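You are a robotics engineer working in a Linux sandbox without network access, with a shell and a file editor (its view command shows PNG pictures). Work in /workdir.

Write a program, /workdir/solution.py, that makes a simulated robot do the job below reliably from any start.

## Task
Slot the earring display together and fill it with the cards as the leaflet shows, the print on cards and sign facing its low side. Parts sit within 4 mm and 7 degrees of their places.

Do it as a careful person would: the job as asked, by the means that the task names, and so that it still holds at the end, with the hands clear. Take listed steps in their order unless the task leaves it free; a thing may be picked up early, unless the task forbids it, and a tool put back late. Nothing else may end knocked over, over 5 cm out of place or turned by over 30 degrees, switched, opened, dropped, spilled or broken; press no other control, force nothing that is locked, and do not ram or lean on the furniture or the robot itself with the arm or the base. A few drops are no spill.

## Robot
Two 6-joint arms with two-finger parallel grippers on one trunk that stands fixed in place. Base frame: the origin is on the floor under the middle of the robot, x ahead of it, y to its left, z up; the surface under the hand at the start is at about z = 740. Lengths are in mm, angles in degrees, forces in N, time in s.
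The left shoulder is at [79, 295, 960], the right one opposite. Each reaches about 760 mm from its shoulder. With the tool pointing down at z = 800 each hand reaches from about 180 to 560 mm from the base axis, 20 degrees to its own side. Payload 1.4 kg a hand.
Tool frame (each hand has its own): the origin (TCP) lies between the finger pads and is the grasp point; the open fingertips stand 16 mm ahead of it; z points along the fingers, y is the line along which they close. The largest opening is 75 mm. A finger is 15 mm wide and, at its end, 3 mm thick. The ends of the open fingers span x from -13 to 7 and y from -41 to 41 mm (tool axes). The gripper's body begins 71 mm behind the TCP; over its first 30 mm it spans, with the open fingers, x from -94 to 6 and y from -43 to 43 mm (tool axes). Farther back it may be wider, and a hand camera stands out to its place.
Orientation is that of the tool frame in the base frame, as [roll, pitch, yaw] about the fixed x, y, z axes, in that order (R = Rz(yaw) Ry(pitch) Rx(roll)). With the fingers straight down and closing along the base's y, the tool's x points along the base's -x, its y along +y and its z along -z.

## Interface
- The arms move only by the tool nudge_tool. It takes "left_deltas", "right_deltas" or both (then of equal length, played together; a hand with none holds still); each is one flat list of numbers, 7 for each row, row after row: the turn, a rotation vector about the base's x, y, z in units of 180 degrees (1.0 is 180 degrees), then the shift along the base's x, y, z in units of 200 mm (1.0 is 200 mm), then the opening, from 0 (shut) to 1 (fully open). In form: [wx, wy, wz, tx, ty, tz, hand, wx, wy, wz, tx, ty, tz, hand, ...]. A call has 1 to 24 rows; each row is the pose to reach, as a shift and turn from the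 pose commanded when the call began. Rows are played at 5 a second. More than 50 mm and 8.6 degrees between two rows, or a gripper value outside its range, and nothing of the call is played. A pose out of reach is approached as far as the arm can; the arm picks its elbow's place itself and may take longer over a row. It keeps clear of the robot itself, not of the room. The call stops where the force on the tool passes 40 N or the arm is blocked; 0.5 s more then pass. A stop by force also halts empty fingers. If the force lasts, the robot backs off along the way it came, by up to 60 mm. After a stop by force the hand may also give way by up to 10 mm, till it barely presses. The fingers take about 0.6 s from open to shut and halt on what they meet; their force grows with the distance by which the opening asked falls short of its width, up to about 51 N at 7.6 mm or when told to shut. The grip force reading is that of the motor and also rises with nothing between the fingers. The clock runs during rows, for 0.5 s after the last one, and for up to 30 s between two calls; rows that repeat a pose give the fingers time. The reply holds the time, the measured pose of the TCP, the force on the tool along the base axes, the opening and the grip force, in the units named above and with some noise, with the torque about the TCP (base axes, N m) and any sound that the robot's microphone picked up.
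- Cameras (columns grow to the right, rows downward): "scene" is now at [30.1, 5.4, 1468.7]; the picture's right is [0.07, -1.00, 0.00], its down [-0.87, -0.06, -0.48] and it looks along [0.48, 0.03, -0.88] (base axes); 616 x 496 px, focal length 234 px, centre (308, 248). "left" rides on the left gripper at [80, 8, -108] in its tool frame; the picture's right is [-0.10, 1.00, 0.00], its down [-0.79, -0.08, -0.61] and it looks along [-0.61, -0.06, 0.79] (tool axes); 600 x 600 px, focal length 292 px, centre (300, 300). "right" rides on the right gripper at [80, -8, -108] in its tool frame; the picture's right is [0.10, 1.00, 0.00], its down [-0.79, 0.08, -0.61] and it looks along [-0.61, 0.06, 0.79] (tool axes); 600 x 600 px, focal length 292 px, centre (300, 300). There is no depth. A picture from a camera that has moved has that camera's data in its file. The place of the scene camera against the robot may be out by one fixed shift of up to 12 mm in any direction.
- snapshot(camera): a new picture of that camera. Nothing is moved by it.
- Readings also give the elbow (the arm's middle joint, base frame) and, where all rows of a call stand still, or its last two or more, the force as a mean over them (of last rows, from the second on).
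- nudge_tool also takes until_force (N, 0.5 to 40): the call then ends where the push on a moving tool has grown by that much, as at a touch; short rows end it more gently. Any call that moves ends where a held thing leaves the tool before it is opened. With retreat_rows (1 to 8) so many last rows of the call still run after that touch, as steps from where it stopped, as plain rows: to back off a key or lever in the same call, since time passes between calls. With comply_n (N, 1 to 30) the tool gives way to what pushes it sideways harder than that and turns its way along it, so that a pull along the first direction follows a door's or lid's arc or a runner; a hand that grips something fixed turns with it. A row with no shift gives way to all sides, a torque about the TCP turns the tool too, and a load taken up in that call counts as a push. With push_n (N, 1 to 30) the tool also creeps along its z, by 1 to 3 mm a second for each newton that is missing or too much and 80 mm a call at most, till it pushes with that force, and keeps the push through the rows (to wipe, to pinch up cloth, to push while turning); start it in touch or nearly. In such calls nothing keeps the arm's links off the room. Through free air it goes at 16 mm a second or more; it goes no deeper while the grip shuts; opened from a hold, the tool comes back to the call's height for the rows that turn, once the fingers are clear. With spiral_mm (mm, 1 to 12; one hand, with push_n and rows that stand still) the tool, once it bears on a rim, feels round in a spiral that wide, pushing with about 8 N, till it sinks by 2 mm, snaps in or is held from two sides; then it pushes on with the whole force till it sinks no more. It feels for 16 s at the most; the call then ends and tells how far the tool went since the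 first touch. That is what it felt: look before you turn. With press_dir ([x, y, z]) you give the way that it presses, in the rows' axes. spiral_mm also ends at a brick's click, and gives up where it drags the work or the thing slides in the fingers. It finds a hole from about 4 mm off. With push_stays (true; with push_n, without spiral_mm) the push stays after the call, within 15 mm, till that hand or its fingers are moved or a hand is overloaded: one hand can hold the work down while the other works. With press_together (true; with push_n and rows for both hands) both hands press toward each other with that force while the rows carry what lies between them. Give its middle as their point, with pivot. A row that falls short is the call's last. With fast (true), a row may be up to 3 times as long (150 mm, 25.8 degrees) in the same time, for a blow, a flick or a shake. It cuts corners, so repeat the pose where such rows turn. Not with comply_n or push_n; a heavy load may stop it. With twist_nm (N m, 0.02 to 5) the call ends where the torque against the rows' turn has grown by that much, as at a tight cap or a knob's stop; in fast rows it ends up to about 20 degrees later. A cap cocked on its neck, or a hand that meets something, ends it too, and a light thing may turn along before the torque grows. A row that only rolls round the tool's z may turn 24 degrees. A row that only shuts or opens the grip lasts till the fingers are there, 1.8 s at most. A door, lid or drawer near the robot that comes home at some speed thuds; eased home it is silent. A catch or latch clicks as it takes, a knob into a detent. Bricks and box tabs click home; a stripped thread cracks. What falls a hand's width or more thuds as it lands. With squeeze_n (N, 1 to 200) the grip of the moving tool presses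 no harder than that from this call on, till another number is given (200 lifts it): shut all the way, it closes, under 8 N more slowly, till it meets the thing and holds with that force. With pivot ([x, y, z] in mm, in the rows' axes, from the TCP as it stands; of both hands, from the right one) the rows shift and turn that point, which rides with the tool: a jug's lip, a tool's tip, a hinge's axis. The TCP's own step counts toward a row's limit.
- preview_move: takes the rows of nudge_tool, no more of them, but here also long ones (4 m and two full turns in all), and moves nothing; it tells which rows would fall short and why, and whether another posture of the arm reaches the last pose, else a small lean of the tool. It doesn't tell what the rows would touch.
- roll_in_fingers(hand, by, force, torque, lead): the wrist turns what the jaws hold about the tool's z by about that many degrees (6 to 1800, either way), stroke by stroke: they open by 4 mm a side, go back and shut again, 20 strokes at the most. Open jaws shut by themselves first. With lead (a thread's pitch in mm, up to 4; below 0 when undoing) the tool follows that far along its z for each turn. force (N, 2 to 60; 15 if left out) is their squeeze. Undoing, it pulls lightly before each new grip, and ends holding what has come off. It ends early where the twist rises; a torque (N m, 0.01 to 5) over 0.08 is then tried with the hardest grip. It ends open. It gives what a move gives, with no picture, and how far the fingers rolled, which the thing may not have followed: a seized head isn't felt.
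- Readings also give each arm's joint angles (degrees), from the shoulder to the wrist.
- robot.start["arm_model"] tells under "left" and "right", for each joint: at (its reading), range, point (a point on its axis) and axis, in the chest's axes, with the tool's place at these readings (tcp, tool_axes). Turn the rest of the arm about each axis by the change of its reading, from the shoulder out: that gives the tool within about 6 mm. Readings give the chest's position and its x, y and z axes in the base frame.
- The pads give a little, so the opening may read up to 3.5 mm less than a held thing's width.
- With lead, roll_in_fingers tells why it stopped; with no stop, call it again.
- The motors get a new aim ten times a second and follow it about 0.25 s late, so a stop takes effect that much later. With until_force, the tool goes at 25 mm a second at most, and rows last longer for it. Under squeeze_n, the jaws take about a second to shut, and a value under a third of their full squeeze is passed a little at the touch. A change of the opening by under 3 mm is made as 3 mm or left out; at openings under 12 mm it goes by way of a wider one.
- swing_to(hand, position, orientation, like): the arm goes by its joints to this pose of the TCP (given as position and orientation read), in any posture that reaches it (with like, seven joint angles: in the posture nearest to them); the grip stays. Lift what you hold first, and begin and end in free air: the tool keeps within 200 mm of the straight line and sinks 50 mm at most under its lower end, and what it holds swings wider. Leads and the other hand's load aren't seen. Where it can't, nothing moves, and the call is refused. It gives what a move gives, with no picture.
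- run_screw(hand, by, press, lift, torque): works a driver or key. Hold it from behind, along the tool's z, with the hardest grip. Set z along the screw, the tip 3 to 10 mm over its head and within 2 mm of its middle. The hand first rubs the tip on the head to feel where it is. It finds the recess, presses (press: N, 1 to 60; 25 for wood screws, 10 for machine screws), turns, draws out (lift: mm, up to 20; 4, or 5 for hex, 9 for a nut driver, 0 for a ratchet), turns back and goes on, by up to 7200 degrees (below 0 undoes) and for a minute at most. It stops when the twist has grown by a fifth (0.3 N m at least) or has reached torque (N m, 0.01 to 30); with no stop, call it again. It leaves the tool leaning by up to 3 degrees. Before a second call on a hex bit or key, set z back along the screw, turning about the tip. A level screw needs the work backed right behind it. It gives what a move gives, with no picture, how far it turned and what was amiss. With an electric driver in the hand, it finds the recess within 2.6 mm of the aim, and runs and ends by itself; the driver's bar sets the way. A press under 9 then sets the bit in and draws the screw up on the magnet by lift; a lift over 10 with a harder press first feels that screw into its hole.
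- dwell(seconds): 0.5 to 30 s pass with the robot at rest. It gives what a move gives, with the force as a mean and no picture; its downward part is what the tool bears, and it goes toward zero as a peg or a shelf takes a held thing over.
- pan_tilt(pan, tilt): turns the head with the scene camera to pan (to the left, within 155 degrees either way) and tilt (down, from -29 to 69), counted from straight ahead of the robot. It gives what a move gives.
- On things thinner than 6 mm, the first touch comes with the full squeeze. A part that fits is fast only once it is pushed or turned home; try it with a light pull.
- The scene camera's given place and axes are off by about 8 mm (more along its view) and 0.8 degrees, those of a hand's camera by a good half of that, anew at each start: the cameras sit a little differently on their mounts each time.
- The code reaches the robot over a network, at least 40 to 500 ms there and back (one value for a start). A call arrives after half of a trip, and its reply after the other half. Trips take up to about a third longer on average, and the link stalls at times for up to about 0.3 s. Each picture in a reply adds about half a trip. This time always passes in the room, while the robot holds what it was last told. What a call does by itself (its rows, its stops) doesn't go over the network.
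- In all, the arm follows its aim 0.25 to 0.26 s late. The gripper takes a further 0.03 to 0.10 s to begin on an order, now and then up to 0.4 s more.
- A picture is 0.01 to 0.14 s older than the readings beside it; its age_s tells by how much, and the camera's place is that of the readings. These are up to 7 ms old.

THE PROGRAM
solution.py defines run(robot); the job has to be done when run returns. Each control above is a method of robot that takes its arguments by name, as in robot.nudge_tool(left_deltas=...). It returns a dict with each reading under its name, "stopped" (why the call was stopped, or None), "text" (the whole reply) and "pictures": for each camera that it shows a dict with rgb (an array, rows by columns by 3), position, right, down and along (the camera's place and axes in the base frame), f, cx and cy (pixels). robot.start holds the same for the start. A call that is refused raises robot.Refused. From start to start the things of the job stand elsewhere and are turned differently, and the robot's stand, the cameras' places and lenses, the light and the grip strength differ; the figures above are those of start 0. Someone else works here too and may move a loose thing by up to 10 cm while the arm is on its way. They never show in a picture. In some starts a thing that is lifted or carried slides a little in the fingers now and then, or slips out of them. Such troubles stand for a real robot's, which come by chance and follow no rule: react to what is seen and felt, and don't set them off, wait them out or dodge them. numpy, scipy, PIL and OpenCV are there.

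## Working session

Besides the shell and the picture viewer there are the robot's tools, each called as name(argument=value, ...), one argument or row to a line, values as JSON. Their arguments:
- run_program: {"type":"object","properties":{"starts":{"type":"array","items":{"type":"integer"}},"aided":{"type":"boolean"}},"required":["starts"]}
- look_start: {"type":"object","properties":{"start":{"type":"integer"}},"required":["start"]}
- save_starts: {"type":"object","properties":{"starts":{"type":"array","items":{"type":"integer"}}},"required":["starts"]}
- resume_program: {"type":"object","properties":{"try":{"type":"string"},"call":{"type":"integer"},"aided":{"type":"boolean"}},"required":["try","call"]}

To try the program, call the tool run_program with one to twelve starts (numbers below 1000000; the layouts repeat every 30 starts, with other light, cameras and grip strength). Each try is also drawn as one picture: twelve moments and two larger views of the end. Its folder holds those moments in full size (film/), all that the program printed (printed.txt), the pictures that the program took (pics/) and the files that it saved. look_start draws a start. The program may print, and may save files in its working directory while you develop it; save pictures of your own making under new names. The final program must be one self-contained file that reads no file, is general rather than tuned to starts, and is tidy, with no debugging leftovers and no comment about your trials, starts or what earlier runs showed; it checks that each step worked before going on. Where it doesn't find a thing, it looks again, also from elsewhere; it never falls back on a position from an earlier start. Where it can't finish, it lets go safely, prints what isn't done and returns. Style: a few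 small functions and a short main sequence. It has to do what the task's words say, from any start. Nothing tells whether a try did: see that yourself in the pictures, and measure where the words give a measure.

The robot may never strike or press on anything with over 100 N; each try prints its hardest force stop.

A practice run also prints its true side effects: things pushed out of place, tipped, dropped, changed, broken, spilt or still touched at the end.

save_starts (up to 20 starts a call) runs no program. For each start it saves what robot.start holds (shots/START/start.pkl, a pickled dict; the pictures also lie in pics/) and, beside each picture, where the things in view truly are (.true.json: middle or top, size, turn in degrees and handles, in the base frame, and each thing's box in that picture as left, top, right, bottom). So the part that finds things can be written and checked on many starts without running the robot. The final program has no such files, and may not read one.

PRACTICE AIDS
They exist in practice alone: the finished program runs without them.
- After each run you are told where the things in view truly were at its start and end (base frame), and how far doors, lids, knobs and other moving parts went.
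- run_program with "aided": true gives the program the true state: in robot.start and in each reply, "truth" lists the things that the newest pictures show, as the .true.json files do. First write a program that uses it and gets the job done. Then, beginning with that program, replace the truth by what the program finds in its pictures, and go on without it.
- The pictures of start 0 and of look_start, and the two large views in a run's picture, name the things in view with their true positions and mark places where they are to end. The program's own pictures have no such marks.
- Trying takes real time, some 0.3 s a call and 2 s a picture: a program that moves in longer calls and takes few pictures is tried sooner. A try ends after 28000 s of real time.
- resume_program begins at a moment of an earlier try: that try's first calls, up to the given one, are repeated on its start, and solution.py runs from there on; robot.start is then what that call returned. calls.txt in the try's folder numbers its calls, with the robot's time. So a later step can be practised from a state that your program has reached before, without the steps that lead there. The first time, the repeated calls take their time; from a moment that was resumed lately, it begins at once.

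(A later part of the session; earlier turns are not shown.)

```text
truly, at the end (base frame, mm): display base middle [511.0, -51.0, 751.0], turned -86.0 degrees; stepped side middle [439.0, -312.0, 834.0], turned -96.0 degrees; stepped side middle [434.0, -363.0, 834.0], turned -96.0 degrees; slotted rail middle [287.0, 202.0, 749.0], turned 86.0 degrees; slotted rail middle [285.0, -42.0, 749.0], turned -83.0 degrees; slotted rail middle [348.0, -27.0, 749.0], turned -90.0 degrees; green earring card middle [505.0, 222.0, 775.0], turned -121.0 degrees; green earring card middle [489.0, 309.0, 775.0], turned -121.0 degrees; green earring card middle [521.0, 136.0, 775.0], turned -121.0 degrees; yellow earring card middle [422.0, 195.0, 775.0], turned -121.0 degrees; yellow earring card middle [589.0, 249.0, 775.0], turned -121.0 degrees; yellow earring card middle [539.0, 279.0, 775.0], turned -121.0 degrees; red earring card middle [555.0, 193.0, 775.0], turned -121.0 degrees; red earring card middle [472.0, 165.0, 775.0], turned -121.0 degrees; red earring card middle [455.0, 252.0, 775.0], turned -121.0 degrees; blue sign middle [444.0, -260.0, 768.0], turned 174.0 degrees
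jgo left cmd [227.1 538.7 997. ] err [ 0.2 -2.9 -4. ] dR [-0.8  0.6 -0.5] F [1.6, 0.8, 0.5]
jgo right cmd [ 227.1 -538.7  997. ] err [-0.7  0.2 -1.1] dR [ 0.5  0.3 -0.4] F [0.6, -0.7, 0.0]
jgo left cmd [470.8 263.  972.7] err [-2.2  1.9  1.3] dR [ 0.3 -0.3  0.6] F [-2.0, -0.2, -0.2]
jgo left cmd [506.1 216.9 955.6] err [1.1 0.  3.4] dR [-0.3 -0.5 -0.1] F [-0.8, 0.6, -0.3]
jgo left cmd [427.9 -27.7 926.2] err [-1.4  0.2 -7.2] dR [ 0.2  0.8 -0.1] F [1.6, -1.6, 0.6]
jgo left cmd [514.   33.4 902.9] err [0.5 1.  4.2] dR [ 0.3 -0.8  0.4] F [-2.8, 0.4, -0.6]
jgo left cmd [468.3 277.6 944.3] err [-0.8 -1.4 -2.4] dR [-0.4  0.7 -0.1] F [2.0, 0.7, 0.9]
jgo left cmd [227.1 538.7 997. ] err [3.1 2.2 0.3] dR [ 0.1 -0.3 -0.5] F [1.1, 1.0, 0.3]
jgo right cmd [450.  -50.9 971.7] err [-2.  -1.1  2.7] dR [ 0.2 -0.1  0.1] F [-2.5, -1.7, -2.0]
jgo right cmd [450.6 -43.  965.1] err [1.2 0.4 6. ] dR [ 0.4 -0.8  0.3] F [-0.1, -0.6, 0.9]
jgo right cmd [ 344.9 -320.1 1012.2] err [0.8 1.1 0.3] dR [ 0.1  0.3 -0. ] F [1.3, 0.4, 0.8]
jgo right cmd [ 346.7 -370.9  980.5] err [-0.1  0.5  3. ] dR [-0.4 -0.1 -0.2] F [-0.4, -0.2, 0.2]
jgo right cmd [ 489.1 -102.6  966.7] err [-0.2 -0.7  4.6] dR [ 0.6 -0.4 -0.1] F [-4.6, -2.0, -2.0]
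jgo right cmd [ 227.1 -538.7  997. ] err [ 1.2  0.6 -0.2] dR [0.4 0.3 0.6] F [1.3, -1.2, 0.8]

start 23: the program ran to its end; ended at 55 s after 28 calls; force stops 0; side effects: none; picture: runs/007_start23/film.png
truly, at the start (base frame, mm): display base middle [403.0, -82.0, 751.0], turned -177.0 degrees; stepped side middle [433.0, -387.0, 834.0], turned -91.0 degrees; stepped side middle [432.0, -439.0, 834.0], turned -91.0 degrees; slotted rail middle [198.0, 161.0, 749.0], turned -91.0 degrees; slotted rail middle [185.0, -142.0, 749.0], turned 80.0 degrees; slotted rail middle [246.0, 221.0, 749.0], turned 91.0 degrees; green earring card middle [383.0, 196.0, 775.0], turned -94.0 degrees; green earring card middle [330.0, 266.0, 775.0], turned -94.0 degrees; green earring card middle [436.0, 126.0, 775.0], turned -94.0 degrees; yellow earring card middle [320.0, 135.0, 775.0], turned -94.0 degrees; yellow earring card middle [446.0, 258.0, 775.0], turned -94.0 degrees; yellow earring card middle [388.0, 262.0, 775.0], turned -94.0 degrees; red earring card middle [441.0, 192.0, 775.0], turned -94.0 degrees; red earring card middle [378.0, 130.0, 775.0], turned -94.0 degrees; red earring card middle [325.0, 201.0, 775.0], turned -94.0 degrees; blue sign middle [434.0, -335.0, 768.0], turned 179.0 degrees
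truly, at the end (base frame, mm): display base middle [403.0, -82.0, 751.0], turned -177.0 degrees; stepped side middle [433.0, -387.0, 834.0], turned -91.0 degrees; stepped side middle [432.0, -439.0, 834.0], turned -91.0 degrees; slotted rail middle [198.0, 161.0, 749.0], turned -91.0 degrees; slotted rail middle [185.0, -142.0, 749.0], turned 80.0 degrees; slotted rail middle [246.0, 221.0, 749.0], turned 91.0 degrees; green earring card middle [383.0, 196.0, 775.0], turned -94.0 degrees; green earring card middle [330.0, 266.0, 775.0], turned -94.0 degrees; green earring card middle [436.0, 126.0, 775.0], turned -94.0 degrees; yellow earring card middle [320.0, 135.0, 775.0], turned -94.0 degrees; yellow earring card middle [446.0, 258.0, 775.0], turned -94.0 degrees; yellow earring card middle [388.0, 262.0, 775.0], turned -94.0 degrees; red earring card middle [441.0, 192.0, 775.0], turned -94.0 degrees; red earring card middle [378.0, 130.0, 775.0], turned -94.0 degrees; red earring card middle [325.0, 201.0, 775.0], turned -94.0 degrees; blue sign middle [434.0, -335.0, 768.0], turned 179.0 degrees
jgo left cmd [227.1 538.7 997. ] err [ 0.2 -0.5 -2. ] dR [-0.4  0.4  0.4] F [0.8, -0.3, -0.5]
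jgo right cmd [ 227.1 -538.7  997. ] err [ 0.9 -0.4 -1.1] dR [ 0.2  0.2 -0.2] F [2.1, -1.7, 0.4]
jgo left cmd [360.2 258.6 936.2] err [0.3 1.9 1.4] dR [ 0.3 -0.1  0.6] F [0.4, 0.6, 0.3]
jgo left cmd [341.9 246.6 964.2] err [-0.   0.4  0.3] dR [-0.3  0.1 -0.2] F [0.7, 0.8, 0.1]
jgo left cmd [312.9 -48.6 936.9] err [-1.8  3.2  1.2] dR [ 0.1  0.3 -0.2] F [-0.7, 2.3, -0.4]
jgo left cmd [377.1 -66.7 916.1] err [-1.1  0.3  3.6] dR [-0.3 -0.4  0.1] F [-1.9, 1.6, -0.3]
jgo left cmd [363.8 225.9 952.7] err [ 3.8 -0.9 -0.6] dR [ 0.2 -0.   0.1] F [1.7, -0.4, 0.4]
jgo left cmd [227.1 538.7 997. ] err [ 0.3 -0.5 -2.8] dR [-0.4  0.2 -0.4] F [-1.2, -1.1, -1.1]
jgo right cmd [ 377.  -133.3  973. ] err [-3.5 -1.5  0.2] dR [-0.3  0.5 -0.4] F [-2.0, -1.0, -0.3]
jgo right cmd [ 404.3 -110.7  978.5] err [-1.  -1.2  1.9] dR [ 0.2 -0.2 -0.2] F [-1.6, -0.6, -1.5]
jgo right cmd [ 362.  -448.8 1010.1] err [ 0.4 -0.3 -1.6] dR [ 0.1  0.8 -0.1] F [1.6, -0.9, -0.6]
jgo right cmd [ 402.  -371.1  998.4] err [ 0.6 -0.4  0. ] dR [0.3 0.1 0.2] F [1.5, -0.1, 0.5]
jgo right cmd [ 373.8 -119.6  973.2] err [-1.4 -2.5  0.2] dR [-0.1  0.  -0.7] F [-1.8, -0.7, -0.6]
jgo right cmd [ 227.1 -538.7  997. ] err [ 2.1 -2.2 -2.2] dR [-0.1  0.1  0.6] F [-0.5, -0.6, 0.4]

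start 28: the program ran to its end; ended at 60 s after 28 calls; force stops 0; side effects: none; picture: runs/007_start28/film.png
truly, at the start (base frame, mm): display base middle [475.0, 14.0, 751.0], turned -96.0 degrees; stepped side middle [489.0, -213.0, 834.0], turned -89.0 degrees; stepped side middle [490.0, -265.0, 834.0], turned -89.0 degrees; slotted rail middle [342.0, 126.0, 749.0], turned -90.0 degrees; slotted rail middle [289.0, 26.0, 749.0], turned -91.0 degrees; slotted rail middle [285.0, 338.0, 749.0], turned 85.0 degrees; green earring card middle [566.0, 296.0, 775.0], turned -73.0 degrees; green earring card middle [491.0, 342.0, 775.0], turned -73.0 degrees; green earring card middle [641.0, 250.0, 775.0], turned -73.0 degrees; yellow earring card middle [530.0, 216.0, 775.0], turned -73.0 degrees; yellow earring card middle [602.0, 376.0, 775.0], turned -73.0 degrees; yellow earring card middle [547.0, 359.0, 775.0], turned -73.0 degrees; red earring card middle [622.0, 313.0, 775.0], turned -73.0 degrees; red earring card middle [586.0, 233.0, 775.0], turned -73.0 degrees; red earring card middle [511.0, 279.0, 775.0], turned -73.0 degrees; blue sign middle [488.0, -161.0, 768.0], turned -179.0 degrees
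truly, at the end (base frame, mm): display base middle [475.0, 14.0, 751.0], turned -96.0 degrees; stepped side middle [489.0, -213.0, 834.0], turned -89.0 degrees; stepped side middle [490.0, -265.0, 834.0], turned -89.0 degrees; slotted rail middle [342.0, 126.0, 749.0], turned -90.0 degrees; slotted rail middle [289.0, 26.0, 749.0], turned -91.0 degrees; slotted rail middle [285.0, 338.0, 749.0], turned 85.0 degrees; green earring card middle [566.0, 296.0, 775.0], turned -73.0 degrees; green earring card middle [491.0, 342.0, 775.0], turned -73.0 degrees; green earring card middle [641.0, 250.0, 775.0], turned -73.0 degrees; yellow earring card middle [530.0, 216.0, 775.0], turned -73.0 degrees; yellow earring card middle [602.0, 376.0, 775.0], turned -73.0 degrees; yellow earring card middle [547.0, 359.0, 775.0], turned -73.0 degrees; red earring card middle [622.0, 313.0, 775.0], turned -73.0 degrees; red earring card middle [586.0, 233.0, 775.0], turned -73.0 degrees; red earring card middle [511.0, 279.0, 775.0], turned -73.0 degrees; blue sign middle [488.0, -161.0, 768.0], turned -179.0 degrees
jgo left cmd [227.1 538.7 997. ] err [ 0.3 -0.4 -1. ] dR [-0.4  0.5 -0.2] F [1.3, 1.4, 0.4]
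jgo right cmd [ 227.1 -538.7  997. ] err [-2.8 -2.2 -1.9] dR [ 0.2  0.4 -0.2] F [1.2, -0.6, 0.0]
jgo left cmd [503.3 313.8 940.4] err [-2.9 -1.8  0.5] dR [-0.   0.2  0.5] F [-3.3, -0.8, -0.6]
jgo left cmd [510.5 349.2 960.6] err [-0.7 -2.7  2.3] dR [ 0.3 -0.4  0.1] F [0.2, -0.9, -0.3]
jgo left cmd [408.   73.3 955.6] err [ 2.4 -0.4 -1.7] dR [ 0.5  0.6 -0.2] F [1.2, -0.5, 0.9]
jgo left cmd [482.5  62.6 927.3] err [-1.  -0.5  3.3] dR [ 0.  -0.5  0.2] F [-3.2, 0.1, -2.2]
jgo left cmd [471.1 224.  954.7] err [-0.4 -2.8 -3.2] dR [ 0.1  0.9 -0.7] F [1.8, -0.9, 0.6]
jgo left cmd [227.1 538.7 997. ] err [ 1.6  1.3 -3.6] dR [-0.2  0.4  0.1] F [-0.2, 0.5, -0.8]
jgo right cmd [400.4   7.3 966. ] err [-1.6 -2.1  3. ] dR [0.3 0.3 0.5] F [-1.8, -1.6, -0.5]
jgo right cmd [442.7 -17.8 973.7] err [-1.5  0.4  2.9] dR [ 0.3 -0.4 -0.2] F [-2.2, -1.1, -1.8]
jgo right cmd [ 433.4 -211.1  998.1] err [-0.4  1.5 -1.3] dR [0.1 0.7 0.6] F [1.0, 0.2, 0.4]
jgo right cmd [ 443.3 -189.2  993.6] err [-1.9 -1.   0.9] dR [0.4 0.1 0.1] F [-2.2, -0.6, -1.3]
jgo right cmd [ 4.193e+02 -2.000e-01  9.728e+02] err [-0.9 -3.3  3.1] dR [ 0.   0.  -0.6] F [-2.6, -2.0, -1.4]
jgo right cmd [ 227.1 -538.7  997. ] err [ 1.  -0.9 -1.7] dR [-0.1  0.3  0. ] F [1.3, -1.1, 0.9]
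```

```bash
cd /workdir; ls runs
```

```text
002_start1
004_start0
005_start9
006_start9
007_start0
007_start12
007_start13
007_start14
007_start2
007_start20
007_start23
007_start28
007_start4
007_start5
007_start6
007_start7
```

```bash
cd /workdir && ls && cat lib0.py && cat kin.py
```

```text
a1.py
a2.py
a3.py
a4.py
a5.py
feas.py
kin.py
lib0.py
lv.py
mont.py
pics
runs
shots
solution.py
start0
tr.py
v
vis0.py
import numpy as np, pickle, time
from scipy.spatial.transform import Rotation as Rot
def rpy(o): return Rot.from_euler('xyz',o,degrees=True).as_matrix()
def Rz(a): return Rot.from_euler('z',a,degrees=True).as_matrix()
def Ry(a): return Rot.from_euler('y',a,degrees=True).as_matrix()
def Rx(a): return Rot.from_euler('x',a,degrees=True).as_matrix()
DOWN=np.diag([-1.,1,-1])
class Arm:
    def __init__(s,robot,name):
        s.r=robot;s.n=name;s.last=robot.start
        s.p=np.array(robot.start[name+'_position']);s.R=rpy(robot.start[name+'_orientation']);s.g=1.0
    def go(s,p=None,R=None,g=None,step=45,hold=1,**kw):
        p=s.p if p is None else np.array(p,float);R=s.R if R is None else R;g=s.g if g is None else g
        while True:
            d=p-s.p;w=Rot.from_matrix(R@s.R.T).as_rotvec(degrees=True)
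            n=max(1,int(np.ceil(max(np.linalg.norm(d)/step,np.linalg.norm(w)/8))))
            m=min(n,24-hold);rows=[]
            for k in list(range(1,m+1))+[m]*hold:
                rows+=list(w*k/n/180)+list(d*k/n/200)+[g]
            t=time.time()
            r=s.r.nudge_tool(**{s.n+'_deltas':[float(x) for x in rows]},**kw)
            s.p=s.p+d*m/n;s.R=Rot.from_rotvec(w*m/n,degrees=True).as_matrix()@s.R;s.g=g;s.last=r
            print('go',s.n,'t',r['t'],'cmd',s.p.round(1),'got',r[s.n+'_position'],'dR',Rot.from_matrix(rpy(r[s.n+'_orientation'])@s.R.T).as_rotvec(degrees=True).round(1),'F',r[s.n+'_force'],'q',r[s.n+'_joint angles'],r['stopped'],list(r['pictures']),round(time.time()-t,1))
            if m==n or r['stopped']: return r
SH={'left':np.array([60.,300,960]),'right':np.array([60.,-300,960])}
def ik(n,p,R):
    "joint angles (own signs) and margin in degrees"
    W=p-R@np.array([44.,0,166.3])-SH[n]
    q1=np.arctan2(W[1],W[0]);A=Rz(np.degrees(q1)).T@R
    z=A[:,2];q6=np.arcsin(np.clip(z[1],-1,1));s=np.arctan2(-z[2],z[0])
    r=np.hypot(W[0],W[1])-20-74*np.cos(s);h=W[2]+74*np.sin(s)
    d=np.hypot(r,h);a,b=264.,252.24
    if d>a+b: return None,-(d-a-b)
    el=np.arccos((a*a+b*b-d*d)/(2*a*b));sh=np.arccos((a*a+d*d-b*b)/(2*a*d))
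    q2=90-np.degrees(np.arctan2(h,r)+sh);q4=180-np.degrees(el)+13.76
    q5=np.degrees(s)-q2-q4+90
    B=(Ry(np.degrees(s)-90)@Rx(np.degrees(q6))@DOWN).T@A
    q7=np.degrees(np.arctan2(B[1,0],B[0,0]))
    q=np.array([np.degrees(q1),q2,q4,q5,np.degrees(q6),q7])
    return q,min(88-abs(q5),88-abs(q[4]),118-abs(q7),q4-14,175-q4,118-q2,q2+88)
def camtool(n):
    s=1 if n=='left' else -1
    al=np.array([-.607,-.06*s,.7925]);al/=np.linalg.norm(al)
    ri=np.array([-.1*s,.995,0]);ri-=al*(al@ri);ri/=np.linalg.norm(ri)
    return np.array([80,8*s,-108.]),np.c_[ri,np.cross(al,ri),al]
def lookat(n,target,az,el,dist,v=170,roll=0):
    "tool pose that shows target at picture row v, from direction az (heading), el (down)"
    c,Rc=camtool(n)
    ray=Rc@np.array([0,(v-300)/292,1]);ray/=np.linalg.norm(ray)
    a0=np.degrees(np.arctan2(-ray[0],ray[2]))
    d=Rz(az)@Ry(el)@np.array([1.,0,0])
    R=Rot.from_rotvec(d*roll,degrees=True).as_matrix()@Rz(az)@Ry(el-90+a0)@DOWN
    return np.array(target)-R@ray*dist-R@c,R
def fk(n,q):
    s=q[1]+q[2]+q[3]-90
    r=20+264*np.sin(np.radians(q[1]))+252.24*np.sin(np.radians(q[1]+q[2]-13.76))+74*np.cos(np.radians(s))
    h=264*np.cos(np.radians(q[1]))+252.24*np.cos(np.radians(q[1]+q[2]-13.76))-74*np.sin(np.radians(s))
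    R=Rz(q[0])@Ry(s-90)@Rx(q[4])@DOWN@Rz(q[5])
    return SH[n]+Rz(q[0])@np.array([r,0,h])+R@np.array([44,0,166.3]),R
def jgo(s,p,R,g=None,hold=2):
    g=s.g if g is None else g
    q0=ik(s.n,s.p,s.R)[0];q1,m=ik(s.n,np.array(p,float),R)
    if m<0: print('unreachable',p,m);return None
    n=1
    while True:
        P=[fk(s.n,q0+(q1-q0)*k/n) for k in range(n+1)]
        if all(np.linalg.norm(a[0]-b[0])<45 and Rot.from_matrix(a[1]@b[1].T).magnitude()<np.radians(8) for a,b in zip(P,P[1:])): break
        n+=1
    P=P[1:]+[P[-1]]*hold
    for i in range(0,len(P),20):
        rows=[]
        for a,b in P[i:i+20]: rows+=list(Rot.from_matrix(b@s.R.T).as_rotvec(degrees=True)/180)+list((a-s.p)/200)+[g]
        r=s.r.nudge_tool(**{s.n+'_deltas':[float(x) for x in rows]});s.p,s.R,s.g=a,b,g;s.last=r
        if r['stopped']: print('STOP',r['stopped'])
    print('jgo',s.n,'cmd',s.p.round(1),'err',(r[s.n+'_position']-s.p).round(1),'dR',Rot.from_matrix(rpy(r[s.n+'_orientation'])@s.R.T).as_rotvec(degrees=True).round(1),'F',r[s.n+'_force'])
    return r
Arm.jgo=jgo
LOG=[]
def snap(robot,cam,tag=''):
    r=robot.snapshot(camera=cam)
    LOG.append(dict(tag=tag,cam=cam,r=r));pickle.dump(LOG,open('log.pkl','wb'));return r
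def view(A,t,az,el,d,v=170,roll=0,tag=''):
    p,R=lookat(A.n,t,az,el,d,v,roll)
    if A.jgo(p,R) is not None: return snap(A.r,A.n,tag)
def qmeas(r,n): return ik(n,np.array(r[n+'_position']),rpy(r[n+'_orientation']))[0]
def qgo(s,q,g=None,hold=1):
    g=s.g if g is None else g
    a,b=fk(s.n,q);rows=(list(Rot.from_matrix(b@s.R.T).as_rotvec(degrees=True)/180)+list((a-s.p)/200)+[g])*(1+hold)
    r=s.r.nudge_tool(**{s.n+'_deltas':[float(x) for x in rows]});s.p,s.R,s.g=a,b,g;s.last=r
    LOG.append(dict(tag='q',cam=None,r=r,q=np.array(q),n=s.n));return r
Arm.qgo=qgo
import numpy as np,pickle
from scipy.spatial.transform import Rotation as Rot
from scipy.optimize import least_squares
from lib0 import *
class Kin:
    def __init__(s,start,n):
        m=start['arm_model'][n];I=[0,1,3,4,5,6]
        s.at=np.array(m['at'])[I];s.rng=np.array(m['range'])[I];s.pt=np.array(m['point'])[I];s.ax=np.array(m['axis'])[I]
        s.ax/=np.linalg.norm(s.ax,axis=1)[:,None]
        s.tcp=np.array(m['tcp']);s.R=np.array(m['tool_axes']).T;s.c=np.array(start['chest position'])
    def fk(s,q,full=False):
        R=np.eye(3);t=np.zeros(3);P=[];A=[]
        for i in range(6):
            P.append(R@s.pt[i]+t+s.c);A.append(R@s.ax[i])
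            r=Rot.from_rotvec(s.ax[i]*(q[i]-s.at[i]),degrees=True).as_matrix()
            t=t+R@(s.pt[i]-r@s.pt[i]);R=R@r
        if full: return R@s.tcp+t+s.c,R@s.R,np.array(P),np.array(A)
        return R@s.tcp+t+s.c,R@s.R
    def ik(s,p,R,q0=None):
        def f(q):
            a,b=s.fk(q);return np.r_[a-p,3*Rot.from_matrix(b@R.T).as_rotvec(degrees=True)]
        r=least_squares(f,s.at if q0 is None else q0,bounds=(s.rng[:,0],s.rng[:,1]))
        return r.x,np.linalg.norm(r.fun)
S=pickle.load(open('shots/0/start.pkl','rb'))
K={n:Kin(S,n) for n in('left','right')}
if __name__=='__main__':
    np.set_printoptions(precision=1,suppress=True,linewidth=200)
    print(K['right'].fk([23.1, 54.6, 53.1, 22.8, 100.3, 8.7])[0],[658.0, -70.0, 907.3])
    print(K['right'].fk([0,0,90,90,90,0],True))
    for z in (750,800,850,900,950,1000,1050):
        out=[]
        for r in range(100,800,20):
            q,e=K['right'].ik(np.array([60+r,-300,z]),DOWN)
            if e<.5: out.append(r)
        print(z,out[0],out[-1])
    for z in (750,850,900,950,1000):
      for pit in (15,30):
        out=[]
        for r in range(100,800,20):
            q,e=K['right'].ik(np.array([60+r,-300,z]),Ry(-pit)@DOWN)
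            if e<.5: out.append(r)
        print(z,pit,out[0],out[-1])
```

```bash
cd /workdir && cat vis0.py && cat lv.py && cat tr.py && cat solution.py | tail -80 && cat a3.py
```

```text
import numpy as np,cv2
from scipy.spatial.transform import Rotation as Rot
from scipy.ndimage import map_coordinates
def T(R=np.eye(3),p=(0,0,0)):
    M=np.eye(4);M[:3,:3]=R;M[:3,3]=p;return M
def tw(v): return T(Rot.from_rotvec(v[3:6],degrees=True).as_matrix(),v[:3])
def untw(M): return np.r_[M[:3,3],Rot.from_matrix(M[:3,:3]).as_rotvec(degrees=True)]
def flat(x,y,yaw,z=740): return tw([x,y,z,0,0,yaw])
def app(M,P): return P@M[:3,:3].T+M[:3,3]
inv=np.linalg.inv
def loop(P): P=np.array(P,float);return [[a,b] for a,b in zip(P,np.roll(P,-1,0))]
def rect(cx,cy,w,h,z): return loop([[cx-w/2,cy-h/2,z],[cx+w/2,cy-h/2,z],[cx+w/2,cy+h/2,z],[cx-w/2,cy+h/2,z]])
def block(w,h,t,z0=0): 
    a,b=rect(0,0,w,h,z0+t),rect(0,0,w,h,z0)
    return dict(edges=a+b+[[p[0],q[0]] for p,q in zip(a,b)],boxes=[[[-w/2,-h/2,z0],[w/2,h/2,z0+t]]])
def camT(p):
    R=np.c_[p['right'],p['down'],p['along']];return T(Rot.from_matrix(R).as_matrix(),p['position'])
class View:
    def __init__(s,p):
        s.rgb=p['rgb'];s.f,s.c=p['f'],np.array([p['cx'],p['cy']])-.5;s.T=camT(p)
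        s.im=cv2.GaussianBlur(np.sqrt(s.rgb.astype(np.float32)+4)*16,(0,0),.7)
        s.gx=cv2.Sobel(s.im,-1,1,0)/8;s.gy=cv2.Sobel(s.im,-1,0,1)/8
    def proj(s,P): return P[...,:2]/P[...,2:]*s.f+s.c
def samples(v,M,model,step=4,others=()):
    E=np.array(model['edges'],float);C=app(M,E);P=[];D=[];I=[]
    for i,(e,c) in enumerate(zip(E,C)):
        if c[:,2].min()<15: continue
        n=int(min(150,np.linalg.norm(np.diff(v.proj(c),axis=0))/step))
        if n<1: continue
        t=(np.arange(n)+.5)/n;P.append(e[0]+t[:,None]*(e[1]-e[0]));D.append(np.tile((e[1]-e[0])/np.linalg.norm(e[1]-e[0]),(n,1)));I+=[i]*n
    P,D,I=np.vstack(P),np.vstack(D),np.array(I);C=app(M,P);u=v.proj(C)
    ok=(u>3).all(1)&(u<np.array(v.rgb.shape[1::-1])-4).all(1)
    for m2,M2 in [(model,M)]+list(others):
        Mi=inv(M2);o=Mi[:3,3];d=app(Mi,C)-o
        for lo,hi in np.array(m2['boxes'],float):
            with np.errstate(all='ignore'): a,b=(lo+.1-o)/d,(hi-.1-o)/d
            t0=np.minimum(a,b).max(1);t1=np.maximum(a,b).min(1);ok&=~((t0<t1)&(t0<1)&(t1>0))
    if hasattr(v,'mask'): ok[ok]&=~v.mask[u[ok,1].astype(int),u[ok,0].astype(int)]
    return P[ok],D[ok],I[ok]
def normals(v,M,P,D):
    u=v.proj(app(M,P));t=v.proj(app(M,P+D*.1))-u;t/=np.linalg.norm(t,axis=1)[:,None];return u,np.c_[-t[:,1],t[:,0]]
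def search(v,u,n,I,r):
    s=np.arange(-r,r+.01,.5);X=(u[:,None]+s[None,:,None]*n[:,None]).astype(np.float32)
    g=cv2.remap(v.gx,X[...,0],X[...,1],cv2.INTER_CUBIC)*n[:,0,None,None]+cv2.remap(v.gy,X[...,0],X[...,1],cv2.INTER_CUBIC)*n[:,1,None,None]
    h=g.copy();c=np.ones(len(g))
    for k in (1,2):
        m=I[k:]==I[:-k];h[k:][m]+=g[:-k][m];h[:-k][m]+=g[k:][m];c[k:]+=m;c[:-k]+=m
    G=np.linalg.norm(h,axis=2)/c[:,None]
    pk=(G[:,1:-1]>G[:,:-2])&(G[:,1:-1]>=G[:,2:])
    sc=np.where(pk,np.minimum(G[:,1:-1],12)*np.exp(-.5*(s[1:-1]/(r*.6))**2),0);k=sc.argmax(1)+1;j=np.arange(len(G))
    a,b,c=G[j,k-1],G[j,k],G[j,k+1];d=s[k]+.25*(a-c)/np.minimum(a-2*b+c,-1e-6)
    return np.where(sc.max(1)>0,d,0),np.where(sc.max(1)>0,np.clip((b-1.5)/6,0,1),0)
def fit(pairs,x,sig,ranges=(12,8,5,3,2,2)):
    "pairs: (view, model, f(x)->cam_from_obj)"
    x=np.array(x,float);x0=x.copy();sig=np.array(sig,float)
    for r in ranges:
        obs=[]
        for v,m,f in pairs:
            M=f(x);P,D,I=samples(v,M,m,others=[(m2,f2(x)) for v2,m2,f2 in pairs if v2 is v and f2 is not f])
            if len(P)==0: continue
            u,n=normals(v,M,P,D);d,w=search(v,u,n,I,r);obs.append((v,f,P,n,(u*n).sum(1)+d,w,I))
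        res=lambda x:np.concatenate([(v.proj(app(f(x),P))*n).sum(1)-t for v,f,P,n,t,w,I in obs])
        w0=np.concatenate([o[5] for o in obs]);e=res(x);J=np.array([(res(x+1e-3*k)-e)/1e-3 for k in np.eye(len(x))]).T;dx=np.zeros(len(x))
        for it in range(8):
            w=w0/(1+((e+J@dx)/(r*.15*(2 if it<3 else 1)))**2)
            H=J.T@(J*w[:,None])+np.diag(1/sig**2);dx=-np.linalg.solve(H,J.T@(w*e)+(x-x0)/sig**2)
        x=x+dx
    return x,obs,res(x)
def draw(v,items,sc=2):
    im=cv2.resize(np.ascontiguousarray(v.rgb[:,:,::-1]),None,fx=sc,fy=sc,interpolation=cv2.INTER_CUBIC)
    for m,M in items:
        P,D,I=samples(v,M,m,others=[o for o in items if o[1] is not M])
        for u in (v.proj(app(M,P))+.5)*sc: im[int(u[1]),int(u[0])]=(255,255,0)
    return im
def coarse(v,items,rng=30,rolls=(-4,-2,0,2,4)):
    "camera turn that best lays the edges on the picture"
    ang=np.arange(8)*np.pi/8
    G=np.array([cv2.GaussianBlur(np.minimum(np.linalg.norm(v.gx*np.cos(a)+v.gy*np.sin(a),axis=2),10),(0,0),2) for a in ang]);G-=G.mean(0)
    C=[];K=[]
    for m,M in items:
        P,D,I=samples(v,M,m,8)
        if len(P): u,n=normals(v,M,P,D);C.append(app(M,P));K.append(np.round(np.arctan2(n[:,1],n[:,0])/np.pi*8).astype(int)%8)
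    C,K=np.vstack(C),np.concatenate(K);a=np.arange(-rng,rng+1,3)/292*57.3
    W=np.array(np.meshgrid(a,a,rolls)).reshape(3,-1).T;u=v.proj(np.einsum('kij,nj->kni',Rot.from_rotvec(W,degrees=True).as_matrix(),C)).round().astype(int).clip(0,599)
    return tw(np.r_[0,0,0,W[G[K,u[...,1],u[...,0]].sum(1).argmax()]])
def rectify(v,M,x0,x1,y0,y1,z,sc):
    X,Y=np.meshgrid(np.arange(x0,x1,1/sc),np.arange(y1,y0,-1/sc));u=v.proj(app(M,np.stack([X,Y,X*0+z],-1))).astype(np.float32)
    return cv2.remap(np.ascontiguousarray(v.rgb[:,:,::-1]),u[...,0],u[...,1],cv2.INTER_CUBIC)
from lib0 import camtool
MOUNT={n:T(camtool(n)[1],camtool(n)[0]) for n in('left','right')}
def fitg(scene,x,sig,ranges=(8,5,3,2,2)):
    "scene(x) -> list of (view, model, cam_from_obj); geometry may depend on x"
    x=np.array(x,float);x0=x.copy();sig=np.array(sig,float)
    for r in ranges:
        S=scene(x);obs=[]
        for k,(v,m,M) in enumerate(S):
            try: P,D,I=samples(v,M,m,3,others=[(m2,M2) for j,(v2,m2,M2) in enumerate(S) if v2 is v and j!=k])
            except ValueError: continue
            if len(P)==0: continue
            E=np.array(m['edges'],float);t=np.linalg.norm(P-E[I,0],axis=1)/np.linalg.norm(E[I,1]-E[I,0],axis=1)
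            u,n=normals(v,M,P,D);d,w=search(v,u,n,I,r);obs.append((k,I,t[:,None],n,(u*n).sum(1)+d,w))
        def res(x):
            S=scene(x);o=[]
            for k,I,t,n,tg,w in obs:
                v,m,M=S[k];E=np.array(m['edges'],float);o.append((v.proj(app(M,E[I,0]*(1-t)+E[I,1]*t))*n).sum(1)-tg)
            return np.concatenate(o)
        w0=np.concatenate([o[5] for o in obs]);e=res(x);J=np.array([(res(x+1e-3*k)-e)/1e-3 for k in np.eye(len(x))]).T;dx=np.zeros(len(x))
        for it in range(8):
            w=w0/(1+((e+J@dx)/(r*.15*(2 if it<3 else 1)))**2)
            H=J.T@(J*w[:,None])+np.diag(1/sig**2);dx=-np.linalg.solve(H,J.T@(w*e)+(x-x0)/sig**2)
        x=x+dx
    return x,np.sqrt(np.diag(inv(H)))*.3,res(x)
def grid(im,x0,y1,sc,step=10):
    im=im.copy()
    for x in range(int(np.ceil(x0/step))*step,int(x0+im.shape[1]/sc)+1,step):
        u=int(round((x-x0)*sc));im[::6,min(u,im.shape[1]-1)]=(255,255,0);cv2.putText(im,str(x),(u+2,10),0,.35,(0,255,255))
    for y in range(int(np.floor(y1/step))*step,int(y1-im.shape[0]/sc),-step):
        u=int(round((y1-y)*sc));im[min(u,im.shape[0]-1),::6]=(255,255,0);cv2.putText(im,str(y),(2,u-2),0,.35,(0,255,255))
    return im
import sys,pickle,cv2,numpy as np
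from mont import mont
def load(run): 
    import glob
    d=glob.glob(f'runs/{int(run):03d}_*')[0]
    return pickle.load(open(d+'/log.pkl','rb'))
def pic(e): return e['r']['pictures'][e['cam']]
def bgr(e): return np.ascontiguousarray(pic(e)['rgb'][:,:,::-1])
if __name__=='__main__':
    L=load(sys.argv[1]);cols=int(sys.argv[2]);sc=float(sys.argv[3]);h=int(sys.argv[4])
    ims=[]
    for i in sys.argv[5:]:
        e=L[int(i)];im=bgr(e)[:h]
        if e['cam']!='scene': im=im[::-1,::-1]
        im=np.ascontiguousarray(im);cv2.putText(im,f"{i} {e['tag']}",(5,15),0,.5,(0,255,255),1);ims.append(im)
    cv2.imwrite('v/a.png',mont(ims,cols,sc))
import json,glob,sys
def truth(s):
    T={}
    for f in sorted(glob.glob(f'shots/{s}/pics/*.true.json')):
        for t in json.load(open(f))['things']:
            T[(t['name'],tuple(t['centre']))]=t
    return list(T.values())
if __name__=='__main__':
  for s in list(range(32))+[60]:
    T=truth(s)
    print(s,' | '.join(f"{t['name'].split()[-1] if 'sign' not in t['name'] else t['name']} {int(t['centre'][0])},{int(t['centre'][1])} y{int(t['yaw'])}" for t in T if 'earring' not in t['name']), sum('earring' in t['name'] for t in T))
  print({(t['name'],tuple(t['size']),t['centre'][2],t['tilt']) for s in range(30) for t in truth(s)})
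    r=np.hypot(W[0],W[1])-20-74*np.cos(s);h=W[2]+74*np.sin(s)
    d=np.hypot(r,h);a,b=264.,252.24
    if d>a+b: return None,-(d-a-b)
    el=np.arccos((a*a+b*b-d*d)/(2*a*b));sh=np.arccos((a*a+d*d-b*b)/(2*a*d))
    q2=90-np.degrees(np.arctan2(h,r)+sh);q4=180-np.degrees(el)+13.76
    q5=np.degrees(s)-q2-q4+90
    B=(Ry(np.degrees(s)-90)@Rx(np.degrees(q6))@DOWN).T@A
    q7=np.degrees(np.arctan2(B[1,0],B[0,0]))
    q=np.array([np.degrees(q1),q2,q4,q5,np.degrees(q6),q7])
    return q,min(88-abs(q5),88-abs(q[4]),118-abs(q7),q4-14,175-q4,118-q2,q2+88)
def camtool(n):
    s=1 if n=='left' else -1
    al=np.array([-.607,-.06*s,.7925]);al/=np.linalg.norm(al)
    ri=np.array([-.1*s,.995,0]);ri-=al*(al@ri);ri/=np.linalg.norm(ri)
    return np.array([80,8*s,-108.]),np.c_[ri,np.cross(al,ri),al]
def lookat(n,target,az,el,dist,v=170,roll=0):
    "tool pose that shows target at picture row v, from direction az (heading), el (down)"
    c,Rc=camtool(n)
    ray=Rc@np.array([0,(v-300)/292,1]);ray/=np.linalg.norm(ray)
    a0=np.degrees(np.arctan2(-ray[0],ray[2]))
    d=Rz(az)@Ry(el)@np.array([1.,0,0])
    R=Rot.from_rotvec(d*roll,degrees=True).as_matrix()@Rz(az)@Ry(el-90+a0)@DOWN
    return np.array(target)-R@ray*dist-R@c,R
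def fk(n,q):
    s=q[1]+q[2]+q[3]-90
    r=20+264*np.sin(np.radians(q[1]))+252.24*np.sin(np.radians(q[1]+q[2]-13.76))+74*np.cos(np.radians(s))
    h=264*np.cos(np.radians(q[1]))+252.24*np.cos(np.radians(q[1]+q[2]-13.76))-74*np.sin(np.radians(s))
    R=Rz(q[0])@Ry(s-90)@Rx(q[4])@DOWN@Rz(q[5])
    return SH[n]+Rz(q[0])@np.array([r,0,h])+R@np.array([44,0,166.3]),R
def jgo(s,p,R,g=None,hold=2):
    g=s.g if g is None else g
    q0=ik(s.n,s.p,s.R)[0];q1,m=ik(s.n,np.array(p,float),R)
    if m<0: print('unreachable',p,m);return None
    n=1
    while True:
        P=[fk(s.n,q0+(q1-q0)*k/n) for k in range(n+1)]
        if all(np.linalg.norm(a[0]-b[0])<45 and Rot.from_matrix(a[1]@b[1].T).magnitude()<np.radians(8) for a,b in zip(P,P[1:])): break
        n+=1
    P=P[1:]+[P[-1]]*hold
    for i in range(0,len(P),20):
        rows=[]
        for a,b in P[i:i+20]: rows+=list(Rot.from_matrix(b@s.R.T).as_rotvec(degrees=True)/180)+list((a-s.p)/200)+[g]
        r=s.r.nudge_tool(**{s.n+'_deltas':[float(x) for x in rows]});s.p,s.R,s.g=a,b,g;s.last=r
        if r['stopped']: print('STOP',r['stopped'])
    print('jgo',s.n,'cmd',s.p.round(1),'err',(r[s.n+'_position']-s.p).round(1),'dR',Rot.from_matrix(rpy(r[s.n+'_orientation'])@s.R.T).as_rotvec(degrees=True).round(1),'F',r[s.n+'_force'])
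    return r
Arm.jgo=jgo
LOG=[]
def snap(robot,cam,tag=''):
    r=robot.snapshot(camera=cam)
    LOG.append(dict(tag=tag,cam=cam,r=r));pickle.dump(LOG,open('log.pkl','wb'));return r
def view(A,t,az,el,d,v=170,roll=0,tag=''):
    p,R=lookat(A.n,t,az,el,d,v,roll)
    if A.jgo(p,R) is not None: return snap(A.r,A.n,tag)
def qmeas(r,n): return ik(n,np.array(r[n+'_position']),rpy(r[n+'_orientation']))[0]
def qgo(s,q,g=None,hold=1):
    g=s.g if g is None else g
    a,b=fk(s.n,q);rows=(list(Rot.from_matrix(b@s.R.T).as_rotvec(degrees=True)/180)+list((a-s.p)/200)+[g])*(1+hold)
    r=s.r.nudge_tool(**{s.n+'_deltas':[float(x) for x in rows]});s.p,s.R,s.g=a,b,g;s.last=r
    LOG.append(dict(tag='q',cam=None,r=r,q=np.array(q),n=s.n));return r
Arm.qgo=qgo
def snap(robot,cam,tag='',A=None):
    r=robot.snapshot(camera=cam)
    LOG.append(dict(tag=tag,cam=cam,r=r,last=A.last if A else None));return r
def run(robot):
    R=Arm(robot,'right');L=Arm(robot,'left');rng=np.random.default_rng(int(robot.start['left_position'][0]*10))
    park=lambda A:A.jgo(*fk(A.n,[55 if A.n=='left' else -55,0,100,65,0,0]))
    park(L);park(R);robot.pan_tilt(pan=0,tilt=60)
    T=snap(robot,'scene')['truth']
    c=lambda s:np.mean([t['centre'] for t in T if s in t['name']],0)
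    for A,ts in((L,['earring card','earring card','base','base','earring card']),(R,['base','base','side','side','base'])):
        for t in ts:
            for k in range(200):
                tg=c(t);az=np.degrees(np.arctan2(*(tg-SH[A.n])[1::-1]))+rng.uniform(-70,70)
                p,Rr=lookat(A.n,tg,az,rng.uniform(35,70),rng.uniform(270,340),140,rng.uniform(-10,10))
                if ik(A.n,p,Rr)[1]>8 and (p[2]>965 or (A is L and p[2]>880)) and p[0]<560 and p[0]>200: break
            else: continue
            A.jgo(p,Rr,g=float(rng.choice([1,1,.6,.3,.1])),hold=4);snap(robot,A.n,t,A)
        park(A)
    pickle.dump(LOG,open('log.pkl','wb'))
from vis0 import *;from lv import *;from lib0 import *
np.set_printoptions(precision=2,suppress=True,linewidth=200)
L=load(5);ims=[]
S=flat(447,-218,-94,746)
F=S@T(np.array([[0,0,-1.],[-1,0,0],[0,1,0]]))
def side(g):
    h1,h2,h3,nd,n1,n2,n3,nw,y2,y3,yp,pc,pw,pd,ch=g
    P=[(-70,10),(-70,h1)]
    for n,h,y,hn in((n1,h1,y2,h2),(n2,h2,y3,h3),(n3,h3,yp,176)):
        P+=[(n-nw/2,h),(n-nw/2,h-nd),(n+nw/2,h-nd),(n+nw/2,h),(y,h),(y,hn)]
    P+=[(pc-pw/2,176),(pc-pw/2,176-pd),(pc+pw/2,176-pd),(pc+pw/2,176),(70,176),(70,10)]
    E=[[[x,*a],[x,*b]] for x in(-3,3) for a,b in zip(P,P[1:])]+[[[-3,*a],[3,*a]] for a in P[1:-1]]
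    B=[[[-3,a[0],0],[3,b[0],a[1]]] for a,b in zip(P,P[1:]) if b[0]>a[0]]+[[[-3,-70,0],[3,70,h1-nd]],[[-3,y2,0],[3,70,h2-nd]],[[-3,y3,0],[3,70,h3-nd]],[[-3,yp,0],[3,70,176-pd]]]
    return dict(edges=E,boxes=B)
g0=np.array([38,66,94,6,-55,-9,37,19,-33,13,56,63,3.6,12,0])
if __name__=='__main__':
  pts={1:[((-44,5),(70,10)),((5,92.5),(13,94)),((51,68),(-33,66)),((-37,89),(56,94)),((52,39),(-33,38)),((-47,172),(56,176))],
   2:[((-63,169),(70,176)),((3,92),(13,94)),((50,64),(-33,66)),((-39,87),(56,94)),((6,60),(13,66))],
   3:[((-66,167.5),(70,176)),((0,90),(13,94)),((48,63),(-33,66)),((-42,86),(56,94)),((2,59),(13,66))]}
  from scipy.optimize import least_squares
  V=[];M0=[]
  for i in (1,2,3):
    v=View(pic(L[i]));v.mask=np.zeros((600,600),bool);v.mask[300:]=1;v.mask|=cv2.dilate((v.rgb.max(2)<50).astype(np.uint8),np.ones((7,7)))>0
    u=v.proj(app(inv(v.T)@F,np.array([[*a,3.] for a,b in pts[i]])));Q=np.array([[-3.,*b] for a,b in pts[i]])
    x=least_squares(lambda x:np.r_[(v.proj(app(tw(x)@inv(v.T)@S,Q))-u).ravel(),x*.02],np.zeros(6)).x;print(x)
    V.append(v);M0.append(tw(x)@inv(v.T)@S)
  n=len(g0)
  def scene(x):
    m=side(x[:n]);return [(v,m,tw(x[n+6*k:n+6+6*k])@M0[k]@tw([d,0,0,0,0,0])) for k,v in enumerate(V) for d in (0,x[-1])]
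  x,s,r=fitg(scene,np.r_[g0,np.zeros(18),52],np.r_[[3]*n,[20,20,20,5,5,5]*3,.01],(4,4,3,3,2,2,2));print(x[:n],s[:n],np.median(abs(r)))
  Sx=scene(x)
  pickle.dump([Sx[2*k][2] for k in range(3)],open('v/side5.pkl','wb'))
  for k in range(3):
    v,m,M=Sx[2*k];tool=v.T@inv(MOUNT['left']);tt=S@inv(M)@inv(MOUNT['left'])
    print('tcp err',tt[:3,3]-tool[:3,3],'rot',untw(tt@inv(tool))[3:],'dq',ik('left',tt[:3,3],tt[:3,:3])[0]-ik('left',tool[:3,3],tool[:3,:3])[0])
    ims.append(grid(rectify(v,M@inv(S)@F,-85,85,-10,190,3,5),-85,190,5))
  cv2.imwrite('v/a.png',mont(ims[::2],2))
```

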